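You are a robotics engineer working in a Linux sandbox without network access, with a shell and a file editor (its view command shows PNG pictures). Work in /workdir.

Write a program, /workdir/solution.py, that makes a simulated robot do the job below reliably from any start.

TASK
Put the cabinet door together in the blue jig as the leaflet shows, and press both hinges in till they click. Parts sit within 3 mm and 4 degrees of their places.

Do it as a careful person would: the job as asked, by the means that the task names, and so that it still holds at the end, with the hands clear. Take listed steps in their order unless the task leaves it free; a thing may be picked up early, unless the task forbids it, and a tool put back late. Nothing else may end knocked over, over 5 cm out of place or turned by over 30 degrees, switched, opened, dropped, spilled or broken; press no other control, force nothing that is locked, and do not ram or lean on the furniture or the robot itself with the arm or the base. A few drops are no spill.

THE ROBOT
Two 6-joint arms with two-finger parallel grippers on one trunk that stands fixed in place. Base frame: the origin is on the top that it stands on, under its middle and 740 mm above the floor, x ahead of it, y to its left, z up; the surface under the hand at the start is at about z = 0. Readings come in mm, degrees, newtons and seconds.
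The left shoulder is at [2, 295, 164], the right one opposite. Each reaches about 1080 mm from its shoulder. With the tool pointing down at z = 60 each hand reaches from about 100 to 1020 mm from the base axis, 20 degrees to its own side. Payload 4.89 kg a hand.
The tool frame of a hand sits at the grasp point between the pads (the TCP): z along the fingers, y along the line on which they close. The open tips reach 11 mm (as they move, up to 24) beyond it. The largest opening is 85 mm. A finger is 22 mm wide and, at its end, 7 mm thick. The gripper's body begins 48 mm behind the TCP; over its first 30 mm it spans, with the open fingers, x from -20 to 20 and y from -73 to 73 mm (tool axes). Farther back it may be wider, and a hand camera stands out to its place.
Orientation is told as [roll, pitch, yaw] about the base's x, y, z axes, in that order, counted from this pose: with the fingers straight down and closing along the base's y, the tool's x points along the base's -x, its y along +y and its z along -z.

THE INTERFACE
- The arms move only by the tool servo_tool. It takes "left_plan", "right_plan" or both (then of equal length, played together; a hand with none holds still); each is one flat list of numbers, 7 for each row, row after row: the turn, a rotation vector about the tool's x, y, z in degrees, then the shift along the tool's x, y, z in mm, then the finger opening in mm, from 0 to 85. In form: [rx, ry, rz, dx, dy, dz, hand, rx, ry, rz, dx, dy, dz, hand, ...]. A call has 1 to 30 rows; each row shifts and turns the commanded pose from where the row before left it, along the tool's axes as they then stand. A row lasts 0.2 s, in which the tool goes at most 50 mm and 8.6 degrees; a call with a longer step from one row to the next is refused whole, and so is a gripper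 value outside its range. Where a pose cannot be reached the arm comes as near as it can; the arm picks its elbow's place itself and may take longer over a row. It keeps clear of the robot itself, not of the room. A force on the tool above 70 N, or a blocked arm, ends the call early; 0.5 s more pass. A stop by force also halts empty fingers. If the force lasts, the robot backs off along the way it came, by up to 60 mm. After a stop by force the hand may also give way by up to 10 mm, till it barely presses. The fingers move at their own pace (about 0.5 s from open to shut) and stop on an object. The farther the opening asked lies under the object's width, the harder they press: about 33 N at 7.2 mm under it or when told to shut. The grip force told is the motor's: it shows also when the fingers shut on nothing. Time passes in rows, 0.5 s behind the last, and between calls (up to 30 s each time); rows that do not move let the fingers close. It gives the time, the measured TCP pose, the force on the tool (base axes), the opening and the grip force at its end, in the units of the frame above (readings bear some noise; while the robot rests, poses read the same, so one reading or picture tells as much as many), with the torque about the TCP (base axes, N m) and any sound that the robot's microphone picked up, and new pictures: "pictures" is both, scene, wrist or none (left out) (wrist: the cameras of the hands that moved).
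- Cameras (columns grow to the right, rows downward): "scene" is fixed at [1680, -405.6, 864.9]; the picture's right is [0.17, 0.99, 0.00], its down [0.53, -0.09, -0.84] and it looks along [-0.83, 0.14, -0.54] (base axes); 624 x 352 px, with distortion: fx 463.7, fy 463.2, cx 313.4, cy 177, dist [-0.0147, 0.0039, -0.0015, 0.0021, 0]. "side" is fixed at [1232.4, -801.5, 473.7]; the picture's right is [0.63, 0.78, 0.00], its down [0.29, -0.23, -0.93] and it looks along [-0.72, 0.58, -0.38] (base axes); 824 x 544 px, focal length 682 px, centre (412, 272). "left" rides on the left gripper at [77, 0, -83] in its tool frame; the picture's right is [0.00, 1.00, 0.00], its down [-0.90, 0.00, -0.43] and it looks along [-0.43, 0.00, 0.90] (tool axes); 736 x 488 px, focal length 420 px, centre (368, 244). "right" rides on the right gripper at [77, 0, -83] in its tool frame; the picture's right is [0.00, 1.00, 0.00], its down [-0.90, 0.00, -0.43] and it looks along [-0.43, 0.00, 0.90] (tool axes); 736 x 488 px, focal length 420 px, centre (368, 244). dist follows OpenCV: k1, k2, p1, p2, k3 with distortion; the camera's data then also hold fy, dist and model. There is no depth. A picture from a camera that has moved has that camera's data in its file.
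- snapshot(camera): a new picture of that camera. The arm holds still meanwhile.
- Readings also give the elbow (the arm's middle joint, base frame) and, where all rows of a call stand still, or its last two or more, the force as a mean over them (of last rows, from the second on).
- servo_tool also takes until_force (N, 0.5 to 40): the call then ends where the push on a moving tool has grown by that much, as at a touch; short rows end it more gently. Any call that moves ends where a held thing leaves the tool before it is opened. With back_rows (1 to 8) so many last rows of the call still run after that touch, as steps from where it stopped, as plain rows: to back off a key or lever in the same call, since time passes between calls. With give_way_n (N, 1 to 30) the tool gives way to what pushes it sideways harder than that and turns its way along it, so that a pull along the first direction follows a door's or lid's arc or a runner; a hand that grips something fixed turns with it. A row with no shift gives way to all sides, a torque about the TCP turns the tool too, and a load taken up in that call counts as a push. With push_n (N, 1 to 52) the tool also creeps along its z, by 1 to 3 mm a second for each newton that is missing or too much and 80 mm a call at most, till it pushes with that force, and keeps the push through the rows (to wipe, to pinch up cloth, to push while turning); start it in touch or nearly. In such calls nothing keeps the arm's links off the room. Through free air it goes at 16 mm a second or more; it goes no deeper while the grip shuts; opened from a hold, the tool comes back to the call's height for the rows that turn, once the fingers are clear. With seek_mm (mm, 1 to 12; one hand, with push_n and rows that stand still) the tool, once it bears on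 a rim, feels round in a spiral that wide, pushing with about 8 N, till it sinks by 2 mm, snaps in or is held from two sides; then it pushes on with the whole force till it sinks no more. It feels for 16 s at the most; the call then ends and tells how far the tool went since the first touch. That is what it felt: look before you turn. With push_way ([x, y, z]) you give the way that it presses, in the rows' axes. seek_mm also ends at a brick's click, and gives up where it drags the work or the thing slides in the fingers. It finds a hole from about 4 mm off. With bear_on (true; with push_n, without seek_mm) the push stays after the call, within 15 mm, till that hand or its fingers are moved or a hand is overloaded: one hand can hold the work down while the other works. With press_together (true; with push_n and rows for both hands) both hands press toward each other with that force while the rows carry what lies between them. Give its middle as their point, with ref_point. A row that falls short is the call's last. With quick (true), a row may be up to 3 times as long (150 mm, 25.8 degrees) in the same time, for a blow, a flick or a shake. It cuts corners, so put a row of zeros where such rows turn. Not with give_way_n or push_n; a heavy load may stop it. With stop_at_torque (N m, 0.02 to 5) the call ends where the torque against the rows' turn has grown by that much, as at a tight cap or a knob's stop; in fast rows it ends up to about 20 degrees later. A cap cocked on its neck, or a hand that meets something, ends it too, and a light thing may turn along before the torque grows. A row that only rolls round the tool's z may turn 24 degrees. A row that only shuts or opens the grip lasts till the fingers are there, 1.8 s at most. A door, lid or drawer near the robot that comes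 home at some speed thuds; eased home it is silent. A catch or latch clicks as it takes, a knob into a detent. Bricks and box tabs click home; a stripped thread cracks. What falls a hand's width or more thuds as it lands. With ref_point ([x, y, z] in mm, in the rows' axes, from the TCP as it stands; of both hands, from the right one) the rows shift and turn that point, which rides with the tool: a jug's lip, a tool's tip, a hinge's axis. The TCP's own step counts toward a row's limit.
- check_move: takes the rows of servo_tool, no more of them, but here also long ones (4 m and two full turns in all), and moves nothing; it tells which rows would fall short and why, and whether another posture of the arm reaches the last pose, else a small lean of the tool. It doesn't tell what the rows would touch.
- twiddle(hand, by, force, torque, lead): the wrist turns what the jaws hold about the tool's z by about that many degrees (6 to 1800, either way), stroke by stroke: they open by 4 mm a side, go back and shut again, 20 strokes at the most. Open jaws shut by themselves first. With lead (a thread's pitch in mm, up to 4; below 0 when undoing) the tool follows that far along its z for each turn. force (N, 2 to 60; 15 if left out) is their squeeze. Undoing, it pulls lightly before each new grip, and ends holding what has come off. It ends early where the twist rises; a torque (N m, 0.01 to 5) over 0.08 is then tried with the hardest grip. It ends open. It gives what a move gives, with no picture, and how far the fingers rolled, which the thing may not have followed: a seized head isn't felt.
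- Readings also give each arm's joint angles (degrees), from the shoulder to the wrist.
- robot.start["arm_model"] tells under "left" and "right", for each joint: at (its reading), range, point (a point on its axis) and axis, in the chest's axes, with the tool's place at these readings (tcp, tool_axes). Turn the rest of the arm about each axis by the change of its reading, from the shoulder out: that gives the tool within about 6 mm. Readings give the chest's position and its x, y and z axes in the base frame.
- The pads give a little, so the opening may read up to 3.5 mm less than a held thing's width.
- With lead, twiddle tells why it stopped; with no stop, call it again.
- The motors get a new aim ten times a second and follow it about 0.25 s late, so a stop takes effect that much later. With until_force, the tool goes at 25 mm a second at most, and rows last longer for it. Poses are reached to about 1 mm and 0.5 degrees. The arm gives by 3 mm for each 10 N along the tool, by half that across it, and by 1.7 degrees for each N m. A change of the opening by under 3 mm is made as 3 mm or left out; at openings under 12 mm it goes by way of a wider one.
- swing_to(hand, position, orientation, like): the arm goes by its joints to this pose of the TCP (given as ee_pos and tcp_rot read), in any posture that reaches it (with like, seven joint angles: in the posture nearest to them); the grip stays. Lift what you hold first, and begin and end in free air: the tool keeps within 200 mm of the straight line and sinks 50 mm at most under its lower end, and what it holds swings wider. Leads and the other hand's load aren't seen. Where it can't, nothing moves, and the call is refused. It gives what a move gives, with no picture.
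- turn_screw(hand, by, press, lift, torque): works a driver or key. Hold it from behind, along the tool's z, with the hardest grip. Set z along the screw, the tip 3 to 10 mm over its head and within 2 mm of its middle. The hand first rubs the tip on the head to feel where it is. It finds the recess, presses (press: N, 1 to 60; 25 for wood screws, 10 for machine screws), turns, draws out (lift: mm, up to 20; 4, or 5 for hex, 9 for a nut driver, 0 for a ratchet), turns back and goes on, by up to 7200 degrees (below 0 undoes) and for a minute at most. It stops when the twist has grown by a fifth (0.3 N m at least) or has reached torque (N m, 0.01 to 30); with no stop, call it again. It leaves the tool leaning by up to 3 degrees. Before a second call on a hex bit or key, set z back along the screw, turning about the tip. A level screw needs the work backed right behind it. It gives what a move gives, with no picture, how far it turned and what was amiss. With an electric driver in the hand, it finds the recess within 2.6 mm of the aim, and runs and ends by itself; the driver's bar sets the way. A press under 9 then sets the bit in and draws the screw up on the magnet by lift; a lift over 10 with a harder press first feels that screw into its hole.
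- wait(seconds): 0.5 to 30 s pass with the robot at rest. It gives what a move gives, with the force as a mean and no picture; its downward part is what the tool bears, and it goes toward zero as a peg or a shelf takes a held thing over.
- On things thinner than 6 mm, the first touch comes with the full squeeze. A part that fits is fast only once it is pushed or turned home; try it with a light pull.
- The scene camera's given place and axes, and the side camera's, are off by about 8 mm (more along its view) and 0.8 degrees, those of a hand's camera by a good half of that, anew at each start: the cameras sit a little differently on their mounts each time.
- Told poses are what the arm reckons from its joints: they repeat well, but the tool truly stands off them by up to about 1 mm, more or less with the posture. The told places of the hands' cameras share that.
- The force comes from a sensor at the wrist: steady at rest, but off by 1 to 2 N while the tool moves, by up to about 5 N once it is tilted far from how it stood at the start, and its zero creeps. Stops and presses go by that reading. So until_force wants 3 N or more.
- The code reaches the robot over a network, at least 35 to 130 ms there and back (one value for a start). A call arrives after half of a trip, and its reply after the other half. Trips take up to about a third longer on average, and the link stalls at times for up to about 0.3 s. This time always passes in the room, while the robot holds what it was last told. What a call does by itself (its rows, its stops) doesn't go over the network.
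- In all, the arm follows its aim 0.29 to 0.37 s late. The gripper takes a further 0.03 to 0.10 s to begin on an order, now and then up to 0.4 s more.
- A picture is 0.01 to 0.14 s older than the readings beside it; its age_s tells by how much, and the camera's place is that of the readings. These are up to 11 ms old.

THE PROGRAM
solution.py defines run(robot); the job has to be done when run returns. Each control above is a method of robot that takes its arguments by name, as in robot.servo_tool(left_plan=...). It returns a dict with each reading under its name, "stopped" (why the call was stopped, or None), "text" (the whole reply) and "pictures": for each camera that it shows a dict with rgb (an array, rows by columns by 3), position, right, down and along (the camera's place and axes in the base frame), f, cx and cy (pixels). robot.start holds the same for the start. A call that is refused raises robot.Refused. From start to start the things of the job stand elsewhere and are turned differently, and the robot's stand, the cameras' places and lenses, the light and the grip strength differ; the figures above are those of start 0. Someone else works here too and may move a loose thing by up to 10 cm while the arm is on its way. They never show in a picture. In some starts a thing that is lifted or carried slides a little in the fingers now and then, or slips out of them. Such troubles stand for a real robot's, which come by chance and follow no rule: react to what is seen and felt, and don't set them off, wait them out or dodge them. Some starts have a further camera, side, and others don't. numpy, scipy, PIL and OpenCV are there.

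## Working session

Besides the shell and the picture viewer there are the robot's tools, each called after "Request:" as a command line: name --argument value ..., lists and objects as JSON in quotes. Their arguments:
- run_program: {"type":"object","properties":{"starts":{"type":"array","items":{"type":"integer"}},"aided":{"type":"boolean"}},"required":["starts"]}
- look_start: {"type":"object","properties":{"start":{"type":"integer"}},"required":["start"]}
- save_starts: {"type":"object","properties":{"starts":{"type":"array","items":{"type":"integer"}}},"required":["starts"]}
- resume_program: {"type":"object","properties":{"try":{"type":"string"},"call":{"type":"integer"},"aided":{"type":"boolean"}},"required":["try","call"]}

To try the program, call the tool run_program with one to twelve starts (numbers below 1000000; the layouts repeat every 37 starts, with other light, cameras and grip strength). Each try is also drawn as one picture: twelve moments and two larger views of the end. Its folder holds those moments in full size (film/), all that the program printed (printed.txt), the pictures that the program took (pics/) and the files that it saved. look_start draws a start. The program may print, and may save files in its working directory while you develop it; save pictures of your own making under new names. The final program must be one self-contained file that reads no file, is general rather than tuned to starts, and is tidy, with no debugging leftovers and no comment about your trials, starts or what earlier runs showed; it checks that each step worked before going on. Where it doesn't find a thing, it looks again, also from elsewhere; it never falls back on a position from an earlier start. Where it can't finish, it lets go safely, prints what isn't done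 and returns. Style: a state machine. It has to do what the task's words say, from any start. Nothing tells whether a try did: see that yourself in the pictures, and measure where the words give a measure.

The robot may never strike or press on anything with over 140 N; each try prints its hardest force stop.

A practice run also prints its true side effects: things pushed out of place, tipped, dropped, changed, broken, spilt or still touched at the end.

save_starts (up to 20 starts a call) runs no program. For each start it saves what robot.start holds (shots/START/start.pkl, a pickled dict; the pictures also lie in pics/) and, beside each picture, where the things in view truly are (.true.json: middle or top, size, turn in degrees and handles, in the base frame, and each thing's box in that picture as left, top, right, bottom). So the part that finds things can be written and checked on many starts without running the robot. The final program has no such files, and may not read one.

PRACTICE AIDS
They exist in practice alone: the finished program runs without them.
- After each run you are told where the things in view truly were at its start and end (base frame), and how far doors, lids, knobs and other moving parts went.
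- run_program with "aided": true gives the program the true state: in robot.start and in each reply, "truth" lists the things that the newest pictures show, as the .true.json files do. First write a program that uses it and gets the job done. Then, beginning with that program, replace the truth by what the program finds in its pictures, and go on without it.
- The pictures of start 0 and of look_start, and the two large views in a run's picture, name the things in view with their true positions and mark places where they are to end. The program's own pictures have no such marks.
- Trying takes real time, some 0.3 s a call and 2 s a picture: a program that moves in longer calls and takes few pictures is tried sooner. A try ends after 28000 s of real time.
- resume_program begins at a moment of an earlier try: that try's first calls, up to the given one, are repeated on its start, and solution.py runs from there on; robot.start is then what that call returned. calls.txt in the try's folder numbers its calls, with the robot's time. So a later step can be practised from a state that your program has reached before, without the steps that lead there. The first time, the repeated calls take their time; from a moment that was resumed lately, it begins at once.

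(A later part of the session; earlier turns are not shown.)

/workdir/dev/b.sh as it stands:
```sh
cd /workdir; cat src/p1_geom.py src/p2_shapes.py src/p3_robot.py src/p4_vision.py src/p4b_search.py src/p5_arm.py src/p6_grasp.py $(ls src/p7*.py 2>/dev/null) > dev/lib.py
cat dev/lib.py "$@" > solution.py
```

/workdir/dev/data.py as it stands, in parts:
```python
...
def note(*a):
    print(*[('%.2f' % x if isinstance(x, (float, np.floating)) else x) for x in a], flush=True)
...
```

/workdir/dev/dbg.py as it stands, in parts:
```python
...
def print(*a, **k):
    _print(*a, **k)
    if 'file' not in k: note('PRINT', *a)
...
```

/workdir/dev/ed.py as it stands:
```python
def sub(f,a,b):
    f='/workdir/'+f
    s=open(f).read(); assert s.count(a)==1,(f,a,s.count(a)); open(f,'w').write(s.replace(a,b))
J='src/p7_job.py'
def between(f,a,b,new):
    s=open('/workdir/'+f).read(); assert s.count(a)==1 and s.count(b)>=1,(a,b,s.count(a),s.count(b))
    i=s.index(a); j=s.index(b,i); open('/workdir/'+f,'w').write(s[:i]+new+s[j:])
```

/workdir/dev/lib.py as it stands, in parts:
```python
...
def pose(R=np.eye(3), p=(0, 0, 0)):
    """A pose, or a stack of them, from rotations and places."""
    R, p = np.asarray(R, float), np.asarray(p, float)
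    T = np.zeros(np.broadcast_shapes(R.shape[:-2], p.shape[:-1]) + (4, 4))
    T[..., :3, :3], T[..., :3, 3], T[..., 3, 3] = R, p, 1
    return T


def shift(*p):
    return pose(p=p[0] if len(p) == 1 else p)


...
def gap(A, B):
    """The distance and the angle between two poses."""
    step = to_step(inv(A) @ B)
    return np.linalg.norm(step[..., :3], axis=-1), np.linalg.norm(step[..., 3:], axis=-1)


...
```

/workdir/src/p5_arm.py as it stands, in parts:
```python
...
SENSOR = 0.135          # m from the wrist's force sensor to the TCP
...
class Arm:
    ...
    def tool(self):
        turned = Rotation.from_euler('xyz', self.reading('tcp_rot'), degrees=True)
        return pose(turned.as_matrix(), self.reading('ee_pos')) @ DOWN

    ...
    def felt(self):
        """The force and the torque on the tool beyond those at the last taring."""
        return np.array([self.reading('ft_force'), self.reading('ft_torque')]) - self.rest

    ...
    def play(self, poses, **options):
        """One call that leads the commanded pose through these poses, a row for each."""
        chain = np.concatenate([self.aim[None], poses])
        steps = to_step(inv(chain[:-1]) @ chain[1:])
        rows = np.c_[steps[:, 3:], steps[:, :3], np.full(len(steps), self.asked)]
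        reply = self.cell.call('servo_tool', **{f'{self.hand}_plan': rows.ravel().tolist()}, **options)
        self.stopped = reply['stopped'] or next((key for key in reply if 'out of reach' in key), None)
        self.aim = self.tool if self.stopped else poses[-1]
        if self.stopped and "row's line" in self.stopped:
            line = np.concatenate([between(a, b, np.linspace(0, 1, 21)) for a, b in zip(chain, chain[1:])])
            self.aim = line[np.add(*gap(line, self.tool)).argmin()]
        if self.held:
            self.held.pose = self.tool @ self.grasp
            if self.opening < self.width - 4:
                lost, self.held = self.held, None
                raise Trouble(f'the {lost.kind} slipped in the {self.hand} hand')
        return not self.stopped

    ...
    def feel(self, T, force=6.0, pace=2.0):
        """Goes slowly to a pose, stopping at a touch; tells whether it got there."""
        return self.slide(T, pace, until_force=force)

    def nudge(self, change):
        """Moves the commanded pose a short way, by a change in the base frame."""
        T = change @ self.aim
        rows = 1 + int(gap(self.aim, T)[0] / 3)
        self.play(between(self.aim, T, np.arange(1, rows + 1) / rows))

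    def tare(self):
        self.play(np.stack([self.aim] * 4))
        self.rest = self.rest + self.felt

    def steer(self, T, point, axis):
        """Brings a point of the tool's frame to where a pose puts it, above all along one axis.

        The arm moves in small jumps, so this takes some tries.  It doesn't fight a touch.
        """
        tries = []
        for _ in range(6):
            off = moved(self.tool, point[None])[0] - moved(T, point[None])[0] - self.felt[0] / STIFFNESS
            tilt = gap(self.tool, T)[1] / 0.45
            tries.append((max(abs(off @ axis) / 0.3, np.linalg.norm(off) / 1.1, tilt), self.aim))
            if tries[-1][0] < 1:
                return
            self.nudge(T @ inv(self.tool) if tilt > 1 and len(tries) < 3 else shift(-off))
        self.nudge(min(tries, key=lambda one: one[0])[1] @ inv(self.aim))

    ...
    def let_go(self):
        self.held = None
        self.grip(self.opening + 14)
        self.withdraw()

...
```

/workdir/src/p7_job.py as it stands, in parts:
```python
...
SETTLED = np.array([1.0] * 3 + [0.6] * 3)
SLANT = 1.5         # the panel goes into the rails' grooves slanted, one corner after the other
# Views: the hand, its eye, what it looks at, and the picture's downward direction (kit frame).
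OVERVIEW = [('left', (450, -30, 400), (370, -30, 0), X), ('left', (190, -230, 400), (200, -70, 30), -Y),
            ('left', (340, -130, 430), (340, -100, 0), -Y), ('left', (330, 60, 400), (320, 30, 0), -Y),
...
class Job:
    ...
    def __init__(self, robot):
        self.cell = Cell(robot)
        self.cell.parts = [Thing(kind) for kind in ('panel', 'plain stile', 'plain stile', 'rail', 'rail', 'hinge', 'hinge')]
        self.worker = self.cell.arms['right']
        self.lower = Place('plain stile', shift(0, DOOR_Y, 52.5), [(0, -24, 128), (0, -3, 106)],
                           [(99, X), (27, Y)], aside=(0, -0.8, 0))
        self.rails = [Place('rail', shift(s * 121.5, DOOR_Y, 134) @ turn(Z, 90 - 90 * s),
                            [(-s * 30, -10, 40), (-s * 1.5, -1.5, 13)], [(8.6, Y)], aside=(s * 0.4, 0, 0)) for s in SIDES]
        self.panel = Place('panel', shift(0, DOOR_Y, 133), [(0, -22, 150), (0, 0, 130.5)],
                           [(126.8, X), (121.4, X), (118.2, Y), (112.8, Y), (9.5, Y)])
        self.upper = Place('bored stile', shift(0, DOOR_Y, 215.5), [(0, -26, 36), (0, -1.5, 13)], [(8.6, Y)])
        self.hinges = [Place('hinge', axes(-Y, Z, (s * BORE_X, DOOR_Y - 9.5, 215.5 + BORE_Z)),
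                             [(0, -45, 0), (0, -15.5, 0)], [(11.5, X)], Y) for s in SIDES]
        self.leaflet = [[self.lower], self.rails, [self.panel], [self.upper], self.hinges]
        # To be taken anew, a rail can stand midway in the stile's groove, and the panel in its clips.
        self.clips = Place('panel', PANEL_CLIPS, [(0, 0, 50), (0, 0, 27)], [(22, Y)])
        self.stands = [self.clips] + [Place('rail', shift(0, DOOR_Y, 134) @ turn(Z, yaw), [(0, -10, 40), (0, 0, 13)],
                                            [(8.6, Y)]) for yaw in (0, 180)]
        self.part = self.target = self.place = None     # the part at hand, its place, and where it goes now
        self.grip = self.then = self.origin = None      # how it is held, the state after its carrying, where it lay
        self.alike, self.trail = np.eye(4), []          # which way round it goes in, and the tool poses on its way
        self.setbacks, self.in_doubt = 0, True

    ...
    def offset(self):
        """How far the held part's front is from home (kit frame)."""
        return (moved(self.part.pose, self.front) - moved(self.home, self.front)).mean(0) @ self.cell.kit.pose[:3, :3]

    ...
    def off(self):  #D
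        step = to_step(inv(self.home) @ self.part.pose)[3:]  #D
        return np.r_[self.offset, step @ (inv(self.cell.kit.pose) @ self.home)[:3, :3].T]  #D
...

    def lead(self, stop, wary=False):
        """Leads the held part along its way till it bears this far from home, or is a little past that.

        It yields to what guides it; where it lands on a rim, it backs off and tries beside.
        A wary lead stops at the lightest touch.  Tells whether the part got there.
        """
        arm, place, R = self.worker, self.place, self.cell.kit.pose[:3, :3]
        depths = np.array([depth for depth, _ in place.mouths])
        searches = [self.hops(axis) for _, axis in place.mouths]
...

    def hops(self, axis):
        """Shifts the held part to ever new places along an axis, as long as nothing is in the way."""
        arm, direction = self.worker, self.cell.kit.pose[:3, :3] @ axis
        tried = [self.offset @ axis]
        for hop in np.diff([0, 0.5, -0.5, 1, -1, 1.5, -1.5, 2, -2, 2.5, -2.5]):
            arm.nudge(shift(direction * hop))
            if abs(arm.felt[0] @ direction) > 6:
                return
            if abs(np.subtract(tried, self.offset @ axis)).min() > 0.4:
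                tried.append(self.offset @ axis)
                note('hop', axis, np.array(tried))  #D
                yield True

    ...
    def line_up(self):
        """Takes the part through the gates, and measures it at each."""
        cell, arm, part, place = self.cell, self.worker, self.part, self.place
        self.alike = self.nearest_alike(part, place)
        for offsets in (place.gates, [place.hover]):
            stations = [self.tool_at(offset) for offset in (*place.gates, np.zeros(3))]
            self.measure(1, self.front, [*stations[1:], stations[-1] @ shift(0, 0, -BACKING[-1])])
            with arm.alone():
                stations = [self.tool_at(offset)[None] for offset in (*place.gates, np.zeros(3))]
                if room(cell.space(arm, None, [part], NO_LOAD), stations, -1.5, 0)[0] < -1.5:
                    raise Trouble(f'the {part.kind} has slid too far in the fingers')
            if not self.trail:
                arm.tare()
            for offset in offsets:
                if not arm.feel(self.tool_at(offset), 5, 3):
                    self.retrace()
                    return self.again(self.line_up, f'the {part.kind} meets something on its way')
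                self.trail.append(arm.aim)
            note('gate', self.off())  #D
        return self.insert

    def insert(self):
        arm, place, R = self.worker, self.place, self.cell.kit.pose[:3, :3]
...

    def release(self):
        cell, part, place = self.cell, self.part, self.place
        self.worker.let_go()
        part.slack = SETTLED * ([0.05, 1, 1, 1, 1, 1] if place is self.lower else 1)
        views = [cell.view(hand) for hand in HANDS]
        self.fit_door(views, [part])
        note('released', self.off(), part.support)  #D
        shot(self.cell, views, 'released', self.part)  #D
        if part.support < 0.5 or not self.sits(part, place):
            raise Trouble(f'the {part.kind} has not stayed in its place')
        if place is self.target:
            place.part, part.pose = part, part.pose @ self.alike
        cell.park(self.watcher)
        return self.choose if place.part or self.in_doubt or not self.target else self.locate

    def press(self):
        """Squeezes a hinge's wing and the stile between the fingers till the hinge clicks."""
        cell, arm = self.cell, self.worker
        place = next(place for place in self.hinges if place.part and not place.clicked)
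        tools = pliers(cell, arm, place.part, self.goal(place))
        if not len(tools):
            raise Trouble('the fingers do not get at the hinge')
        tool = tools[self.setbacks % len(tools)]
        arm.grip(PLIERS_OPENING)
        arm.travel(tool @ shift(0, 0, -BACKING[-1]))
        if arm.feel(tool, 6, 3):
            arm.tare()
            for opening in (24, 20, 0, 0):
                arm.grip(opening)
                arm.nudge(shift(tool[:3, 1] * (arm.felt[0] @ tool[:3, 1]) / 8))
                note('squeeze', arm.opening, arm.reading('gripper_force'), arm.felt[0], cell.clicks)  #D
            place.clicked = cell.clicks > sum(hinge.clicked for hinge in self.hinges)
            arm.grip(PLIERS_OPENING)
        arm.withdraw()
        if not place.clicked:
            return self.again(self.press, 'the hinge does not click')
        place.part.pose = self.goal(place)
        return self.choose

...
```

```bash
cd /workdir && for s in 0 1 3 6 8 13 23 26; do echo "== $s"; grep -v hardest runs/022_start$s/printed.txt | awk '/STATE choose/{p=0} /choose plain/{p=1} p&&/^(steered|lead|hop|released|again|gate)/' | cut -c1-140 | awk '{print}' | head -70 | awk 'NR<=3 || /hop|released|again/ || 1' | python3 -c "
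import sys,re
for l in sys.stdin:
    n=[float(x) for x in re.findall(r'-?\d+\.?\d*',l)]
    if l.startswith('lead'):
        if max(abs(x) for x in n[6:9])>1.5: print(l.rstrip())
    else: print(l.rstrip())
"; done
```

```text
== 0
gate [ -0.53  -2.15 105.89   0.02   0.15  -0.03]
gate [ -0.72  -0.03 106.33   0.07   0.12  -0.05]
steered [ -0.23  -0.95 105.63   0.07   0.12  -0.05]
lead [-0.07 -0.57 -0.57 -0.03  0.02 -0.05] [0.01 1.69 5.2 ] [ 0.01 -0.42  0.11] -0.42
released [-0.08 -0.31 -0.37  0.04  0.04 -0.04] 0.97
== 1
gate [ -0.09  -2.7  106.4    0.13  -0.07  -0.21]
gate [ -0.7   -0.57 106.1   -0.15  -0.    -0.06]
steered [  0.08  -1.78 105.8   -0.15  -0.    -0.06]
lead [-0.41 -0.22  0.3  -0.05 -0.   -0.06] [-0.14  0.28  2.  ] [0.01 0.02 0.06] 0.04
lead [-0.58 -0.29  0.3  -0.05  0.1  -0.06] [-0.56  0.42  5.7 ] [ 0.08 -0.3   0.06] -0.23
released [-0.51 -0.21  0.07 -0.1  -0.03 -0.11] 0.97
== 3
gate [ -0.28  -2.86 106.45  -0.06   0.18  -0.08]
gate [ -0.23  -0.48 107.04   0.06   0.14  -0.08]
steered [ -0.15  -0.69 105.54   0.06   0.14  -0.08]
lead [ 0.09 -0.49  0.04 -0.24  0.04  0.02] [-0.42 -0.    3.7 ] [ 0.08 -0.26 -0.04] -0.21
released [ 0.12 -0.35  0.78 -0.21 -0.02 -0.03] 0.98
== 6
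gate [  0.73  -3.6  106.13   0.3   -0.02  -0.09]
gate [  0.8   -0.79 106.6    0.29  -0.03  -0.09]
steered [  0.16  -1.57 105.91   0.29  -0.03  -0.09]
lead [-0.07 -0.48 24.   -0.11 -0.03 -0.09] [0.07 2.47 1.  ] [ 0.04 -0.06  0.02] -0.07
lead [-0.04 -0.53  3.8  -0.01  0.07 -0.09] [-0.   1.7  0.8] [-0.06  0.01 -0.05] 0.01
lead [-0.25 -0.7   0.6  -0.11  0.07 -0.09] [0.14 0.99 2.7 ] [-0.03  0.44 -0.07] 0.42
released [-0.21 -0.45  0.73 -0.16 -0.01  0.01] 0.96
== 8
gate [  0.32  -2.49 105.88  -0.02   0.04  -0.03]
gate [  0.03  -1.12 106.31  -0.25   0.06  -0.  ]
steered [  0.03  -1.12 106.31  -0.25   0.06  -0.  ]
lead [ 0.29 -0.45 32.8  -0.25 -0.04 -0.  ] [-3.75 -0.07  0.9 ] [-0.01 -0.18  0.  ] 0.30
lead [ 0.3  -0.66 23.48 -0.05 -0.24 -0.08] [-1.77  1.35  1.6 ] [-0.02 -0.22  0.18] -0.01
lead [ 0.12 -0.2  -0.39 -0.05  0.06 -0.18] [-0.85  2.55  3.7 ] [-0.01  0.08  0.15] 0.13
released [ 0.02 -0.19  0.11 -0.03  0.27 -0.14] 0.82
== 13
gate [  0.38  -3.68 105.92  -0.22  -0.12   0.22]
gate [  0.41  -1.73 106.59  -0.12  -0.2    0.02]
steered [ -0.08  -0.95 105.79  -0.12  -0.2    0.02]
lead [ 0.22 -0.53 94.08  0.08  0.    0.02] [2.05 0.07 2.6 ] [-0.04  0.13  0.03] -0.15
lead [ 1.   -0.6  93.48  0.08  0.    0.02] [2.19 0.07 3.1 ] [-0.04  0.21  0.03] -0.08
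lead [ 1.   -0.31 91.88  0.08  0.    0.12] [ 4.52 -0.43  3.9 ] [0.03 0.24 0.04] -0.37
lead [ 1.67 -0.53 89.98  0.08  0.1   0.02] [ 3.04 -0.22  3.3 ] [0.02 0.28 0.02] -0.13
lead [ 3.81 -0.2  79.09  0.18 -0.4   0.12] [ 4.38 -0.14  1.8 ] [-0.02  0.02  0.07] -0.57
again the plain stile does not go home
gate [  1.51  -3.09 105.78  -0.11  -0.31  -0.06]
gate [  0.54  -0.97 105.98  -0.16  -0.27  -0.03]
steered [ -0.31  -1.54 106.68  -0.16  -0.27  -0.03]
lead [-0.79 -1.53 92.87 -0.16 -0.07 -0.03] [ 0.14 -0.85  1.6 ] [ 0.12 -0.05  0.03] -0.11
lead [-0.02  0.1   0.47  0.33 -0.17 -0.04] [-1.91  3.18  2.3 ] [ 0.08 -0.    0.04] 0.20
lead [-0.12  0.05  0.17  0.14 -0.07  0.02] [0.21 1.34 4.6 ] [-0.01  0.07  0.05] -0.06
released [-0.19 -0.01  0.75  0.04  0.05 -0.01] 0.96
== 23
again the plain stile has moved
gate [ -0.05  -3.44 106.27   0.27   0.1   -0.14]
gate [  0.44  -1.28 106.25   0.19   0.02  -0.18]
steered [  0.08  -0.5  105.95   0.19   0.02  -0.18]
lead [ 0.05 -0.18 20.05  0.19  0.02 -0.18] [-0.22  1.63 -0.5 ] [-0.25 -0.02  0.01] 0.01
lead [-0.42 -0.21  0.55  0.29 -0.08 -0.08] [0.78 1.91 4.9 ] [-0.09  0.05  0.14] -0.05
released [-0.44 -0.19  0.42  0.21 -0.04 -0.06] 0.96
== 26
gate [ -0.56  -3.07 106.06   0.07  -0.02  -0.08]
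gate [ -0.78  -0.48 106.14  -0.04   0.1   -0.17]
steered [ -0.29  -1.68 106.43  -0.04   0.1   -0.17]
lead [-0.24 -1.46 91.94 -0.04  0.4  -0.17] [ 1.7  -0.43  2.4 ] [0.06 0.13 0.01] -0.10
lead [-0.06 -1.46 91.14 -0.04  0.5  -0.17] [2.12 0.14 3.  ] [-0.02  0.22  0.01] -0.06
lead [ 0.37 -1.46 89.24 -0.04  0.5  -0.17] [2.19 0.49 2.9 ] [-0.13  0.18  0.04] -0.11
again the plain stile does not go home
gate [ -2.03  -3.33 107.81  -0.06   0.26  -0.1 ]
gate [ -2.11  -1.89 107.2   -0.39   0.18   0.  ]
steered [ -0.    -0.34 105.81   0.38  -0.02  -0.  ]
lead [-0.77 -1.14 92.09  0.28  0.18 -0.03] [ 0.85 -0.14  2.1 ] [0.06 0.07 0.  ] -0.11
lead [-0.79 -1.13 91.47  0.29  0.48 -0.03] [2.41 0.56 3.5 ] [-0.04  0.25 -0.03] -0.18
lead [-0.26 -0.84 89.67  0.29  0.38  0.07] [3.04 0.07 3.2 ] [-0.01  0.28  0.02] -0.22
lead [ 0.55  0.29 44.86  0.48 -0.52  0.03] [ 2.9  -0.07  3.6 ] [0.08 0.16 0.03] -0.35
lead [ 0.72  0.22 44.77  0.48 -0.62  0.03] [ 0.92 -0.5   2.9 ] [0.08 0.08 0.03] -0.14
again the plain stile does not go home
gate [  0.18  -2.46 105.67  -0.36  -0.1    0.09]
gate [ -0.34  -0.35 105.39  -0.18   0.03   0.11]
steered [ -0.34  -0.35 105.39  -0.18   0.03   0.11]
lead [-0.26 -0.49 92.59 -0.18  0.23  0.11] [0.71 0.28 2.  ] [-0.02  0.05 -0.02] -0.05
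lead [ 0.1  -0.63 91.7  -0.18  0.43  0.11] [1.77 0.07 3.3 ] [-0.02  0.13 -0.01] -0.10
lead [ 0.5  -0.42 89.8  -0.18  0.53  0.11] [2.41 0.42 3.6 ] [-0.08  0.18  0.02] -0.14
lead [ 1.66  0.01 81.49 -0.18 -0.07  0.11] [ 1.98 -0.71  0.7 ] [-0.07 -0.06 -0.06] -0.32
again the plain stile does not go home
gate [  0.13  -2.46 105.48  -0.18   0.23  -0.07]
gate [  0.13   0.02 105.5   -0.03   0.11  -0.05]
steered [  0.13   0.02 105.5   -0.03   0.11  -0.05]
```

```bash
cd /workdir && for s in 0 1 3 6 8 13 23 26; do echo "== $s"; grep -v hardest runs/022_start$s/printed.txt | awk '/STATE choose/{p=0} /choose panel/{p=1} p&&/^(steered|lead|hop|released|again)/' | cut -c1-140 | python3 -c "
import sys,re
k=0
for l in sys.stdin:
    n=[float(x) for x in re.findall(r'-?\d+\.?\d*',l)]
    if l.startswith('lead'):
        if max(abs(x) for x in n[6:9])>2.2 or abs(n[-1])>0.1: print(l.rstrip())
    else: print(l.rstrip())
" | head -40; done
```

```text
== 0
steered [  0.19  -0.74 130.49  -0.04   1.53  -0.24]
lead [ -0.28  -0.67 117.88  -0.05   1.13  -0.24] [-0.99 -0.71  3.8 ] [ 0.06 -0.21 -0.06] -0.06
hop [0. 1. 0.] [-0.73  0.82]
lead [ -0.89   0.92 113.2    0.26   1.63  -0.14] [ 1.06 -0.92  3.1 ] [0.14 0.25 0.01] 0.12
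hop [0. 1. 0.] [1.21 1.84]
lead [ -1.23   1.84 113.7    0.26   1.53  -0.24] [ 1.56 -0.85  3.2 ] [ 0.15  0.25 -0.02] 0.05
hop [0. 1. 0.] [ 1.21  1.84 -0.5 ]
lead [-1.16  0.58  6.68  0.14 -0.27 -0.14] [0.5  0.78 2.3 ] [0.04 0.03 0.21] -0.04
lead [-0.96  0.22  1.28  0.04 -0.27 -0.14] [ 1.27 -0.    1.8 ] [0.05 0.06 0.2 ] -0.11
lead [-1.02  0.45  1.28  0.14 -0.27 -0.14] [ 1.49 -0.07  1.6 ] [0.08 0.08 0.2 ] -0.12
lead [-1.26  0.37  0.27  0.04 -0.07 -0.14] [ 1.49 -0.07  2.8 ] [0.04 0.18 0.18] -0.02
released [-1.21  0.08 -0.07  0.2  -0.11 -0.12] 0.87
== 1
steered [ -1.2    0.02 130.63   0.21   1.86   0.26]
lead [-1.49 -0.02  0.62  0.01  0.26  0.26] [-0.57  0.14  0.7 ] [-0.01 -0.19  0.01] -0.11
lead [-1.4   0.05  0.22  0.01  0.06  0.26] [-1.84  0.42  3.1 ] [-0.06 -0.31 -0.02] -0.06
released [-1.01  0.27 -0.45  0.11 -0.12  0.05] 0.88
== 3
steered [ -0.53  -0.01 130.34  -0.08   1.18  -0.06]
lead [-1.44  0.36  0.    0.01  0.08  0.04] [-0.57  0.28  3.3 ] [ 0.07 -0.13  0.06] -0.05
released [-1.44  0.22 -0.09  0.03  0.23 -0.15] 0.86
== 6
steered [ -0.19   0.26 130.75   0.17   1.79  -0.05]
lead [-1.29  0.09  0.69 -0.03  0.19  0.05] [-0.07  0.35  2.7 ] [ 0.01 -0.14  0.07] -0.13
released [-1.19  0.06  0.83 -0.01  0.12  0.01] 0.89
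== 8
again the panel is not made out
steered [ -0.37   0.08 130.96   0.23   1.76  -0.09]
lead [ -0.86   0.85 122.05   0.23   1.46  -0.09] [-1.91 -0.07  2.5 ] [-0.   -0.3  -0.01] -0.03
lead [ -0.57   0.56 120.65   0.23   1.36  -0.09] [-2.12  0.    3.3 ] [ 0.01 -0.35 -0.01] -0.05
hop [1. 0. 0.] [-1.   0.2]
lead [  0.49   0.35 120.85   0.23   1.36  -0.09] [-1.77  0.07  3.  ] [-0.   -0.31  0.  ] -0.06
hop [1. 0. 0.] [-1.    0.2  -1.99]
lead [ -1.49   0.35 120.85   0.23   1.36  -0.09] [-1.7  -0.14  3.5 ] [ 0.03 -0.3   0.01] -0.05
hop [1. 0. 0.] [-1.    0.2  -1.99 -3.05]
lead [ -2.55   0.71 120.44   0.23   1.36  -0.09] [-1.27  0.14  3.6 ] [ 0.01 -0.28  0.01] -0.09
hop [1. 0. 0.] [-1.    0.2  -1.99 -3.05  1.12]
lead [  1.33   0.63 120.75   0.23   1.46  -0.09] [-1.98 -0.56  3.1 ] [ 0.08 -0.33 -0.01] -0.05
again the panel does not go home
steered [ -0.61   0.2  130.8    0.06   1.45  -0.25]
lead [-2.94  0.53  0.63  0.14  0.15 -0.15] [-1.27  0.71  4.  ] [-0.06 -0.24  0.1 ] -0.06
released [-2.76  0.99 -0.    0.15 -0.04 -0.21] 0.90
again the panel has moved
steered [  0.3   -0.27 130.55   0.06   1.26  -0.07]
lead [-2.56 -1.88 17.87 -0.2  -0.54 -0.06] [-1.27  0.43  2.3 ] [-0.08 -0.14  0.02] 0.04
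lead [-3.46 -0.96 17.8  -0.   -0.34  0.03] [-1.7   0.14  2.5 ] [-0.04 -0.22  0.  ] 0.02
again the panel does not go home
steered [  0.14  -0.3  130.43  -0.08   1.71  -0.21]
lead [-2.17 -1.25 10.84 -0.01 -0.09 -0.21] [-0.14 -0.42  2.3 ] [ 0.1  -0.08  0.01] -0.06
lead [-2.17 -1.25 10.84 -0.01 -0.09 -0.21] [-0.56  0.01  4.6 ] [ 0.07 -0.16  0.01] -0.07
lead [-2.09 -1.47 10.75 -0.01 -0.19 -0.21] [-0.28  0.44  9.8 ] [ 0.13 -0.21  0.01] -0.15
hop [0. 1. 0.] [-1.54 -2.31]
lead [-2.87 -2.53 10.84 -0.01 -0.09 -0.21] [0.57 0.29 6.7 ] [ 0.14 -0.1   0.  ] -0.16
hop [0. 1. 0.] [-1.54 -2.31 -0.33]
lead [-2.16 -0.41 10.47 -0.01 -0.29 -0.21] [-1.06 -0.63  3.4 ] [ 0.12 -0.16  0.01] -0.01
lead [-2.89  0.47  0.97 -0.    0.41 -0.01] [-0.42 -0.56  2.9 ] [ 0.18 -0.13  0.24] -0.07
released [-2.82  0.73  0.44  0.    0.11  0.33] 0.83
steered [-0.46  0.03 26.53 -0.12  0.19 -0.02]
lead [ 0.54 -0.42  0.85 -0.12 -0.21  0.08] [-1.48 -0.07  3.1 ] [ 0.06 -0.29  0.02] -0.09
released [-0.16  0.47  0.07  0.02 -0.12 -0.  ] 0.77
steered [  0.46   0.23 130.38  -0.25   1.41  -0.06]
lead [ 0.31 -0.25  5.75  0.14  0.11  0.04] [0.57 2.41 1.8 ] [0.09 0.11 0.09] 0.03
lead [ 0.45  0.01  0.45 -0.06  0.11  0.04] [0.92 0.92 4.5 ] [0.02 0.08 0.08] -0.05
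released [ 0.67  0.24 -0.16  0.   -0.1  -0.01] 0.97
== 13
steered [ -1.    -0.14 130.66   0.12   1.7   -0.26]
lead [-1.49  0.6   0.26  0.22  0.   -0.06] [ 0.56 -0.71  3.7 ] [0.1  0.04 0.05] -0.03
released [-1.35  0.42 -0.07  0.13  0.18 -0.22] 0.78
== 23
steered [ -0.02   0.21 130.74   0.06   1.66  -0.2 ]
lead [-1.17  0.47  0.61  0.06 -0.04 -0.1 ] [-1.91  0.35  2.8 ] [-0.08 -0.3   0.05] -0.05
released [-1.26  0.38 -0.02 -0.04  0.22  0.02] 0.84
== 26
steered [  0.73   0.18 130.01  -0.09   1.14  -0.38]
lead [-1.55  0.68 -0.12  0.01 -0.16 -0.28] [0.07 0.07 3.9 ] [0.01 0.04 0.01] 0.04
released [-1.52  0.68 -0.62  0.03 -0.16 -0.11] 0.87
```

```bash
cd /workdir && grep -v hardest runs/022_start26/printed.txt | awk '/STATE choose/{p=0} /choose plain/{p=1} p' | cut -c1-150 | sed -n 1,140p
```

```text
choose plain stile [0.] [ 0.  40.  52.5]
STATE locate 252.70 79
   plain stile [ -0.9 -58.3  39.6] x [-1.  0. -0.] up [-0.    0.01  1.  ] sup 0.90 637 cover 0.99
STATE plan 299.60 86
plan right line_up 4.30 43.00 [-0.    0.   29.79] [ 0.  0. -1.] [-1.  0. -0.] [-0.  40.  52.5 -0.  -0.  -0. ]
STATE take 299.60 86
there plain stile 0.84 204.00 1.00 [ 0.   -0.49  1.96 -0.43 -0.15  0.04]
there plain stile 0.95 144.67 1.00 [ 0.   -0.47  1.47  0.06  0.17  0.01]
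gripped 18.70 [-1.  -0.6 -0.5] [-0.21  0.39 -0.09 -0.05  0.27  0.02]
STATE carry 322.10 95
STATE line_up 335.60 98
measured [ 0.31 -0.53  0.87 -0.91 -0.07 -0.07] sup 0.90 194 kit 0.85 []
gate [ -0.56  -3.07 106.06   0.07  -0.02  -0.08]
measured [-0.01  0.46 -0.12  0.59 -0.18 -0.09] sup 0.88 517 kit 0.85 []
gate [ -0.78  -0.48 106.14  -0.04   0.1   -0.17]
STATE insert 356.10 110
steered [ -0.29  -1.68 106.43  -0.04   0.1   -0.17]
lead [ -0.22  -1.75 104.73  -0.04   0.1   -0.17] [ 0.07 -0.35  0.4 ] [ 0.05  0.01 -0.  ] -0.00
lead [ -0.5   -1.6  103.03  -0.04   0.1   -0.17] [-0.49  0.35 -0.5 ] [-0.04 -0.08 -0.  ] -0.02
lead [ -0.5   -1.46 101.23  -0.04   0.1   -0.17] [-0.21  0.35 -0.4 ] [-0.05 -0.04 -0.  ] -0.01
lead [ -0.22  -1.32 100.43  -0.04   0.1   -0.17] [-0.21  0.35 -0.9 ] [-0.06 -0.05 -0.  ] -0.02
lead [-0.36 -1.46 98.63 -0.04  0.1  -0.17] [-0.07 -0.35 -0.2 ] [ 0.06 -0.03 -0.01] -0.02
lead [-0.29 -1.39 96.83 -0.04  0.1  -0.17] [-0.71 -0.85  0.1 ] [ 0.12 -0.11 -0.01] -0.01
lead [-0.29 -1.39 95.53 -0.04  0.1  -0.17] [-0.64 -0.07  0.4 ] [ 0.01 -0.09 -0.  ] -0.01
lead [-0.5  -1.46 94.43 -0.04  0.1  -0.17] [-0.64 -0.64  0.3 ] [ 0.09 -0.09 -0.  ] -0.01
lead [-0.43 -1.53 92.73 -0.04  0.1  -0.17] [ 0.5  -0.21  1.1 ] [ 0.04 -0.01  0.01] -0.08
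lead [-0.24 -1.46 91.94 -0.04  0.4  -0.17] [ 1.7  -0.43  2.4 ] [0.06 0.13 0.01] -0.10
lead [-0.06 -1.46 91.14 -0.04  0.5  -0.17] [2.12 0.14 3.  ] [-0.02  0.22  0.01] -0.06
lead [ 0.37 -1.46 89.24 -0.04  0.5  -0.17] [2.19 0.49 2.9 ] [-0.13  0.18  0.04] -0.11
   # 126 ["stopped in row 5 (right hand): the force on the tool changed by as much as was asked; the commanded pose now lies on the row's line, as far
lead [ 1.22 -1.42 83.73  0.06  0.   -0.27] [ 0.78 -0.07 -0.4 ] [ 0.05 -0.06 -0.03] -0.17
   # 128 ["stopped in row 6 (right hand): the force on the tool changed by as much as was asked; the commanded pose now lies on the row's line, as far
lead [ 0.32 -2.01 80.84 -0.04  0.4  -0.37] [-0.21 -0.64 -0.3 ] [ 0.1  -0.04 -0.01] -0.01
   # 130 ["stopped in row 9 (right hand): the force on the tool changed by as much as was asked; the commanded pose now lies on the row's line, as far
lead [-0.5  -1.46 70.74  0.16  0.3   0.03] [ 0.42  0.42 -0.5 ] [-0.06  0.03 -0.01] -0.03
   # 132 ["stopped in row 10 (right hand): the force on the tool changed by as much as was asked; the commanded pose now lies on the row's line, as fa
lead [-0.15 -0.81 59.64  0.16  0.3   0.03] [ 0.07 -0.49 -0.3 ] [ 0.08 -0.01 -0.  ] -0.02
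again the plain stile does not go home
STATE line_up 390.30 137
weak 0.18
measured [-2.29 -0.04  0.88  0.35 14.66  0.13] sup 0.85 570 kit 0.84 []
gate [ -2.03  -3.33 107.81  -0.06   0.26  -0.1 ]
measured [ 0.54  0.2  -0.82 -0.34  0.02  0.1 ] sup 0.81 518 kit 0.76 []
gate [ -2.11  -1.89 107.2   -0.39   0.18   0.  ]
STATE insert 411.00 149
steered [ -0.    -0.34 105.81   0.38  -0.02  -0.  ]
lead [ -0.92  -0.93 104.51   0.28  -0.02  -0.03] [ 0.92 -0.07  0.8 ] [0.01 0.17 0.  ] 0.02
lead [ -0.36  -0.79 102.71   0.28  -0.02  -0.03] [0.35 0.07 0.9 ] [0.01 0.08 0.  ] 0.01
lead [ -0.29  -0.86 101.11   0.28  -0.02  -0.03] [-0.14 -0.14  0.7 ] [ 0.04  0.01 -0.  ] 0.00
lead [-0.22 -0.65 99.21  0.28 -0.02 -0.03] [-0.28  0.42  0.7 ] [-0.04 -0.01 -0.02] -0.00
lead [-0.   -0.43 98.31  0.28 -0.02 -0.03] [-0.28 -0.28  0.8 ] [ 0.07 -0.    0.01] 0.01
lead [-0.   -0.57 96.61  0.28 -0.02 -0.03] [-0.85 -0.14  1.  ] [ 0.05 -0.08 -0.  ] 0.00
lead [ 0.14 -0.43 94.81  0.28 -0.02 -0.03] [-0.07 -0.5   0.9 ] [0.09 0.01 0.01] -0.01
lead [-0.43 -1.   93.71  0.28 -0.02 -0.03] [-0.71 -0.28  0.7 ] [ 0.06 -0.08  0.01] -0.01
lead [-0.77 -1.14 92.09  0.28  0.18 -0.03] [ 0.85 -0.14  2.1 ] [0.06 0.07 0.  ] -0.11
lead [-0.79 -1.13 91.47  0.29  0.48 -0.03] [2.41 0.56 3.5 ] [-0.04  0.25 -0.03] -0.18
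lead [-0.26 -0.84 89.67  0.29  0.38  0.07] [3.04 0.07 3.2 ] [-0.01  0.28  0.02] -0.22
   # 163 ["stopped in row 7 (right hand): the force on the tool changed by as much as was asked; the commanded pose now lies on the row's line, as far
lead [ 1.19 -0.11 79.61  0.38 -0.02 -0.  ] [ 1.41 -0.85  0.5 ] [0.16 0.05 0.02] -0.15
   # 165 ["stopped in row 6 (right hand): the force on the tool changed by as much as was asked; the commanded pose now lies on the row's line, as far
lead [ 0.54 -0.56 76.08  0.28  0.28 -0.03] [ 0.64 -0.07  0.4 ] [0.04 0.1  0.  ] 0.00
   # 167 ["stopped in row 8 (right hand): the force on the tool changed by as much as was asked; the commanded pose now lies on the row's line, as far
lead [ 0.41  0.02 67.21  0.57 -0.02  0.05] [ 0.78 -0.21  0.7 ] [0.02 0.06 0.02] -0.06
lead [ 0.55  0.29 44.86  0.48 -0.52  0.03] [ 2.9  -0.07  3.6 ] [0.08 0.16 0.03] -0.35
   # 170 ["stopped in row 3 (right hand): the force on the tool changed by as much as was asked; the commanded pose now lies on the row's line, as far
lead [ 0.72  0.22 44.77  0.48 -0.62  0.03] [ 0.92 -0.5   2.9 ] [0.08 0.08 0.03] -0.14
again the plain stile does not go home
STATE line_up 446.60 175
weak 0.31
measured [-2.55 -0.43  2.25  0.15 19.57 -0.15] sup 0.89 640 kit 0.89 []
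line_up: the plain stile has slid too far in the fingers
STATE recover 450.60 179
STATE set_aside 460.90 181
STATE carry 460.90 181
STATE lay_down 469.80 183
   # 184 ["stopped in row 15 (right hand): the force on the tool changed by as much as was asked; the commanded pose now lies on the row's line, as fa
laid [ 0.41 -0.45 -0.32 -0.28 -0.05 -0.06] stopped in row 15 (right hand): the force on the tool changed by as much as was asked; the commanded pose n
choose plain stile [0.] [ 0.  40.  52.5]
STATE locate 524.10 205
   plain stile [ 30.9 -28.   40. ] x [1.   0.05 0.  ] up [0. 0. 1.] sup 0.84 713 cover 1.00
STATE plan 565.10 210
plan right line_up 4.30 43.00 [-0.    0.   29.79] [ 0.  0. -1.] [-1.  0. -0.] [ 0.  40.  52.5 -0.  -0.   0. ]
STATE take 565.10 210
there plain stile 0.98 204.33 1.00 [-0.    0.08  1.79 -0.34 -0.06  0.08]
there plain stile 0.97 135.00 1.00 [-0.    0.6   1.59  0.12  0.01  0.08]
gripped 18.70 [-0.8 -0.8  0.3] [ 0.05 -0.05  0.64  0.09 -0.02 -0.03]
STATE carry 591.00 219
STATE line_up 593.90 220
measured [ 0.44 -0.89  0.93 -0.27  0.06 -0.06] sup 0.90 107 kit 0.92 []
gate [  0.18  -2.46 105.67  -0.36  -0.1    0.09]
weak 0.76
measured [-0.78  0.12 -0.48 -0.22 -0.08  0.01] sup 0.76 380 kit 0.80 []
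gate [ -0.34  -0.35 105.39  -0.18   0.03   0.11]
STATE insert 616.40 231
steered [ -0.34  -0.35 105.39  -0.18   0.03   0.11]
lead [  0.01  -0.56 103.59  -0.18   0.03   0.11] [-0.85 -0.14  1.  ] [ 0.03 -0.11  0.01] 0.00
lead [ -0.34  -0.49 102.69  -0.18   0.03   0.11] [-1.13 -0.14  0.5 ] [ 0.03 -0.16  0.01] -0.00
lead [ -0.27  -0.28 100.89  -0.18   0.03   0.11] [-1.34 -0.07  0.6 ] [ 0.01 -0.18 -0.  ] 0.00
lead [-0.27 -0.42 99.09 -0.18  0.03  0.11] [-0.92  0.21  1.1 ] [-0.02 -0.13  0.01] -0.01
lead [-0.13 -0.28 98.19 -0.18  0.03  0.11] [-0.71 -0.    1.  ] [-0.   -0.08  0.01] 0.01
lead [-0.2  -0.49 96.29 -0.18  0.03  0.11] [-0.71 -0.57  1.3 ] [ 0.09 -0.09 -0.  ] 0.00
lead [-0.2  -0.63 94.79 -0.18  0.03  0.11] [-0.85  0.28  1.3 ] [-0.04 -0.12 -0.01] -0.01
lead [ 0.01 -0.42 93.09 -0.18  0.03  0.11] [-0.35  0.35  0.9 ] [-0.04 -0.05 -0.01] -0.00
lead [-0.26 -0.49 92.59 -0.18  0.23  0.11] [0.71 0.28 2.  ] [-0.02  0.05 -0.02] -0.05
lead [ 0.1  -0.63 91.7  -0.18  0.43  0.11] [1.77 0.07 3.3 ] [-0.02  0.13 -0.01] -0.10
lead [ 0.5  -0.42 89.8  -0.18  0.53  0.11] [2.41 0.42 3.6 ] [-0.08  0.18  0.02] -0.14
   # 243 ["stopped in row 7 (right hand): the force on the tool changed by as much as was asked; the commanded pose now lies on the row's line, as far
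lead [ 1.66  0.01 81.49 -0.18 -0.07  0.11] [ 1.98 -0.71  0.7 ] [-0.07 -0.06 -0.06] -0.32
   # 245 ["stopped in row 5 (right hand): the force on the tool changed by as much as was asked; the commanded pose now lies on the row's line, as far
lead [ 0.89 -0.7  79.69 -0.18  0.13  0.11] [-0.21  0.64  1.  ] [-0.08 -0.03 -0.01] 0.00
   # 247 ["stopped in row 9 (right hand): the force on the tool changed by as much as was asked; the commanded pose now lies on the row's line, as far
lead [ 0.52 -0.2  69.2  -0.18  0.43  0.01] [-0.64  0.35  1.4 ] [-0.07 -0.1   0.01] -0.01
   # 249 ["stopped in row 5 (right hand): the force on the tool changed by as much as was asked; the commanded pose now lies on the row's line, as far
lead [ 0.12  0.06 68.   -0.28  0.33 -0.09] [-0.14  0.71  1.  ] [-0.11 -0.03  0.01] -0.01
again the plain stile does not go home
STATE line_up 645.50 254
weak 0.26
measured [-1.68 -0.14  1.13 -0.01 11.3   0.06] sup 0.84 358 kit 0.78 []
gate [  0.13  -2.46 105.48  -0.18   0.23  -0.07]
measured [-0.13  0.17 -0.    0.06  0.18  0.  ] sup 0.85 396 kit 0.84 []
gate [  0.13   0.02 105.5   -0.03   0.11  -0.05]
STATE insert 674.20 269
steered [  0.13   0.02 105.5   -0.03   0.11  -0.05]
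lead [  0.61   0.12 104.01   0.07  -0.09  -0.03] [0.57 0.57 0.5 ] [-0.06  0.09 -0.02] 0.00
lead [  0.39   0.19 102.21   0.07  -0.09  -0.03] [0.28 0.28 0.6 ] [-0.03  0.07 -0.01] 0.02
lead [  0.04  -0.3  101.11   0.07  -0.09  -0.03] [0.85 0.14 0.9 ] [-0.01  0.16 -0.01] 0.02
lead [ 0.32 -0.02 99.51  0.07 -0.09 -0.03] [ 0.5 -0.5  0.4] [0.07 0.08 0.02] 0.01
lead [ 0.18 -0.02 97.91  0.07 -0.09 -0.03] [-0.07  0.35  0.2 ] [-0.05  0.01 -0.01] 0.01
lead [ 0.39 -0.09 96.01  0.07 -0.09 -0.03] [ 0.5  -0.21  0.6 ] [0.04 0.09 0.01] 0.01
lead [ 0.39 -0.09 95.11  0.07 -0.09 -0.03] [ 0.21 -0.5   0.5 ] [ 0.08  0.06 -0.  ] 0.02
lead [ 0.53 -0.09 93.21  0.07 -0.09 -0.03] [ 0.28 -0.85  0.7 ] [0.12 0.08 0.02] 0.02
lead [ 0.46 -0.3  91.61  0.07 -0.09 -0.03] [ 0.85 -0.85  0.6 ] [0.13 0.15 0.02] 0.02
lead [ 0.46 -0.01 89.91  0.07 -0.09 -0.03] [ 0.57 -0.99  1.  ] [0.14 0.17 0.03] 0.07
lead [ 0.45 -0.15 65.31  0.07 -0.09 -0.03] [ 0.5  -0.35  1.3 ] [0.06 0.16 0.03] 0.05
lead [ 0.08 -0.07 40.01  0.07 -0.09 -0.03] [ 0.57 -0.28  1.1 ] [0.04 0.12 0.01] 0.02
lead [ 0.08 -0.2  30.31  0.07 -0.09 -0.03] [ 1.63  0.21 -0.4 ] [-0.03  0.23  0.  ] 0.02
lead [ 0.29 -0.13 28.61  0.07 -0.09 -0.03] [ 1.34 -0.35  0.2 ] [0.04 0.21 0.01] 0.03
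lead [ 0.36 -0.2  27.71  0.07 -0.09 -0.03] [ 1.2 -0.5  0.1] [0.06 0.18 0.02] 0.02
lead [ 0.43 -0.13 25.81  0.07 -0.09 -0.03] [ 0.35 -0.64  0.2 ] [0.1  0.07 0.01] 0.02
lead [ 0.36 -0.2  24.01  0.07 -0.09 -0.03] [ 0.92 -0.5  -0.1 ] [0.08 0.15 0.01] 0.03
```

```bash
cd /workdir && cp -r src src_022b && cat > dev/e1.py <<'EOF'
from ed import *
A='src/p5_arm.py'
sub(A,"""next((key for key in reply if 'out of reach' in key), None)""","""next((key for key in reply if 'out of reach' in key or 'leant' in key), None)""")
between(A,"    def nudge(self, change):","    def steer(",'''    def nudge(self, change):
        """Moves the commanded pose a short way, by a change in the base frame, and rests to read the force."""
        T = change @ self.aim
        rows = 1 + int(gap(self.aim, T)[0] / 3)
        self.play(between(self.aim, T, np.minimum(np.arange(1, rows + 4) / rows, 1)))

    def tare(self):
        self.play(np.stack([self.aim] * 5))
        self.rest = self.rest + self.felt

''')
sub(J,"[(99, X), (27, Y)], aside","[(96, X), (27, Y)], aside")
sub(J,"[(126.8, X), (121.4, X), (118.2, Y), (112.8, Y), (9.5, Y)])","[(124.2, X), (115.5, Y), (9.5, Y)])")
sub(J,"""SLANT = 1.5         # the panel goes into the rails' grooves slanted, one corner after the other
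""","""SLANT = 1.5         # the panel goes into the rails' grooves slanted, one corner after the other
CORNER_LEAD = 101.5 * np.sin(np.radians(SLANT))
""")
between(J,"    def lead(self, stop, wary=False):","    def hops(self",'''    def thread(self):
        """Lowers the plain stile past the stops' chamfers, stepping away from each touch:
        a push on its end would turn it in the fingers."""
        arm, along = self.worker, self.cell.kit.pose[:3, 0]
        for _ in range(40):
            force = arm.felt[0] @ along
            note('thread', self.off(), arm.felt[0] @ self.cell.kit.pose[:3, :3], arm.felt[1] @ self.cell.kit.pose[:3, :3])  #D
            if abs(force) > 0.9:
                arm.nudge(shift(along * np.sign(force) * 0.6))
            elif self.offset[2] > 86:
                arm.nudge(shift(0, 0, -1))
            else:
                return

    def lead(self, stop, slanted=False):
        """Leads the held part along its way till it bears this far from home, or is a little past that.

        It yields to what guides it; where it lands on a rim, it backs off and tries beside.
        A slanted part stops at the lightest touch, and the torque tells which corner that is.
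        Tells whether the part got there.
        """
        arm, place, R = self.worker, self.place, self.cell.kit.pose[:3, :3]
        depths, searches = np.array([depth for depth, _ in place.mouths]), {}
        way, left, aside, push, jams = R @ place.way, -self.offset @ place.way, np.zeros(3), 0, 0
        for _ in range(250):
            free = min(left - depth - 4 for depth in (*depths, stop) if left > depth - 8)
            if free > 5 and push < 2.5:
                arm.feel(shift(way * min(free, 25) + aside) @ arm.aim)
            else:
                arm.nudge(shift(way * (1 if slanted or left < stop + 2 else 1.5) + aside))
            force, torque = arm.felt
            left, push = -self.offset @ place.way, -force @ way
            twist = (torque + SENSOR * np.cross(arm.tool[:3, 2], force)) @ R[:, 1]
            note('lead', self.off(), force @ R, torque @ R, twist)  #D
            if left < stop - 1.5 or (left < stop + 2 and push > 2.5):
                return True
            if slanted:
                blocked = push > 2.5 or abs(twist) > 0.12
            else:
                blocked = push > 6 or (abs(torque @ arm.tool[:3, 1]) > 0.27 and place is not self.lower)
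                aside = force + way * push
                aside = np.clip((aside - np.clip(aside, -0.8, 0.8)) / 5, -0.6, 0.6)
            if blocked or arm.stopped:
                arm.nudge(shift(aside - 2.5 * way))
                corner = slanted * np.sign(twist + torque @ R[:, 1])
                misses = abs(left + corner * CORNER_LEAD - depths)
                mouth = misses.argmin()
                search = searches.setdefault((mouth, corner), self.hops(place.mouths[mouth][1]))
                jams += misses[mouth] > 4
                if jams > 3 or (misses[mouth] <= 4 and not next(search, False)):
                    return False
        return False

''')
sub(J,"""        self.trail.append(arm.aim)
        is_in = not slant""","""        self.trail.append(arm.aim)
        if place is self.lower:
            arm.tare()
            self.thread()
        is_in = not slant""")
between(J,"    def release(self):","    def press(self)",'''    def release(self):
        cell, part, place = self.cell, self.part, self.place
        unguided = 1 - sum({tuple(abs(axis)): abs(axis) for axis in [place.way] + [m[1] for m in place.mouths]}.values())
        part.pose = shift(cell.kit.pose[:3, :3] @ (unguided * self.offset - place.short * place.way)) @ self.home
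        self.worker.let_go()
''' + '''        part.slack = SETTLED * ([0.05, 1, 1, 1, 1, 1] if place is self.lower else 1)
''')
EOF
sed -n 1,5p dev/b.sh; grep -n "def release" -A18 src/p7_job.py
```

```text
cd /workdir; cat src/p1_geom.py src/p2_shapes.py src/p3_robot.py src/p4_vision.py src/p4b_search.py src/p5_arm.py src/p6_grasp.py $(ls src/p7*.py 2>/dev/null) > dev/lib.py
cat dev/lib.py "$@" > solution.py
549:    def release(self):
550-        cell, part, place = self.cell, self.part, self.place
551-        self.worker.let_go()
552-        part.slack = SETTLED * ([0.05, 1, 1, 1, 1, 1] if place is self.lower else 1)
553-        views = [cell.view(hand) for hand in HANDS]
554-        self.fit_door(views, [part])
555-        note('released', self.off(), part.support)  #D
556-        shot(self.cell, views, 'released', self.part)  #D
557-        if part.support < 0.5 or not self.sits(part, place):
558-            raise Trouble(f'the {part.kind} has not stayed in its place')
559-        if place is self.target:
560-            place.part, part.pose = part, part.pose @ self.alike
561-        cell.park(self.watcher)
562-        return self.choose if place.part or self.in_doubt or not self.target else self.locate
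563-
564-    def press(self):
565-        """Squeezes a hinge's wing and the stile between the fingers till the hinge clicks."""
566-        cell, arm = self.cell, self.worker
567-        place = next(place for place in self.hinges if place.part and not place.clicked)
```

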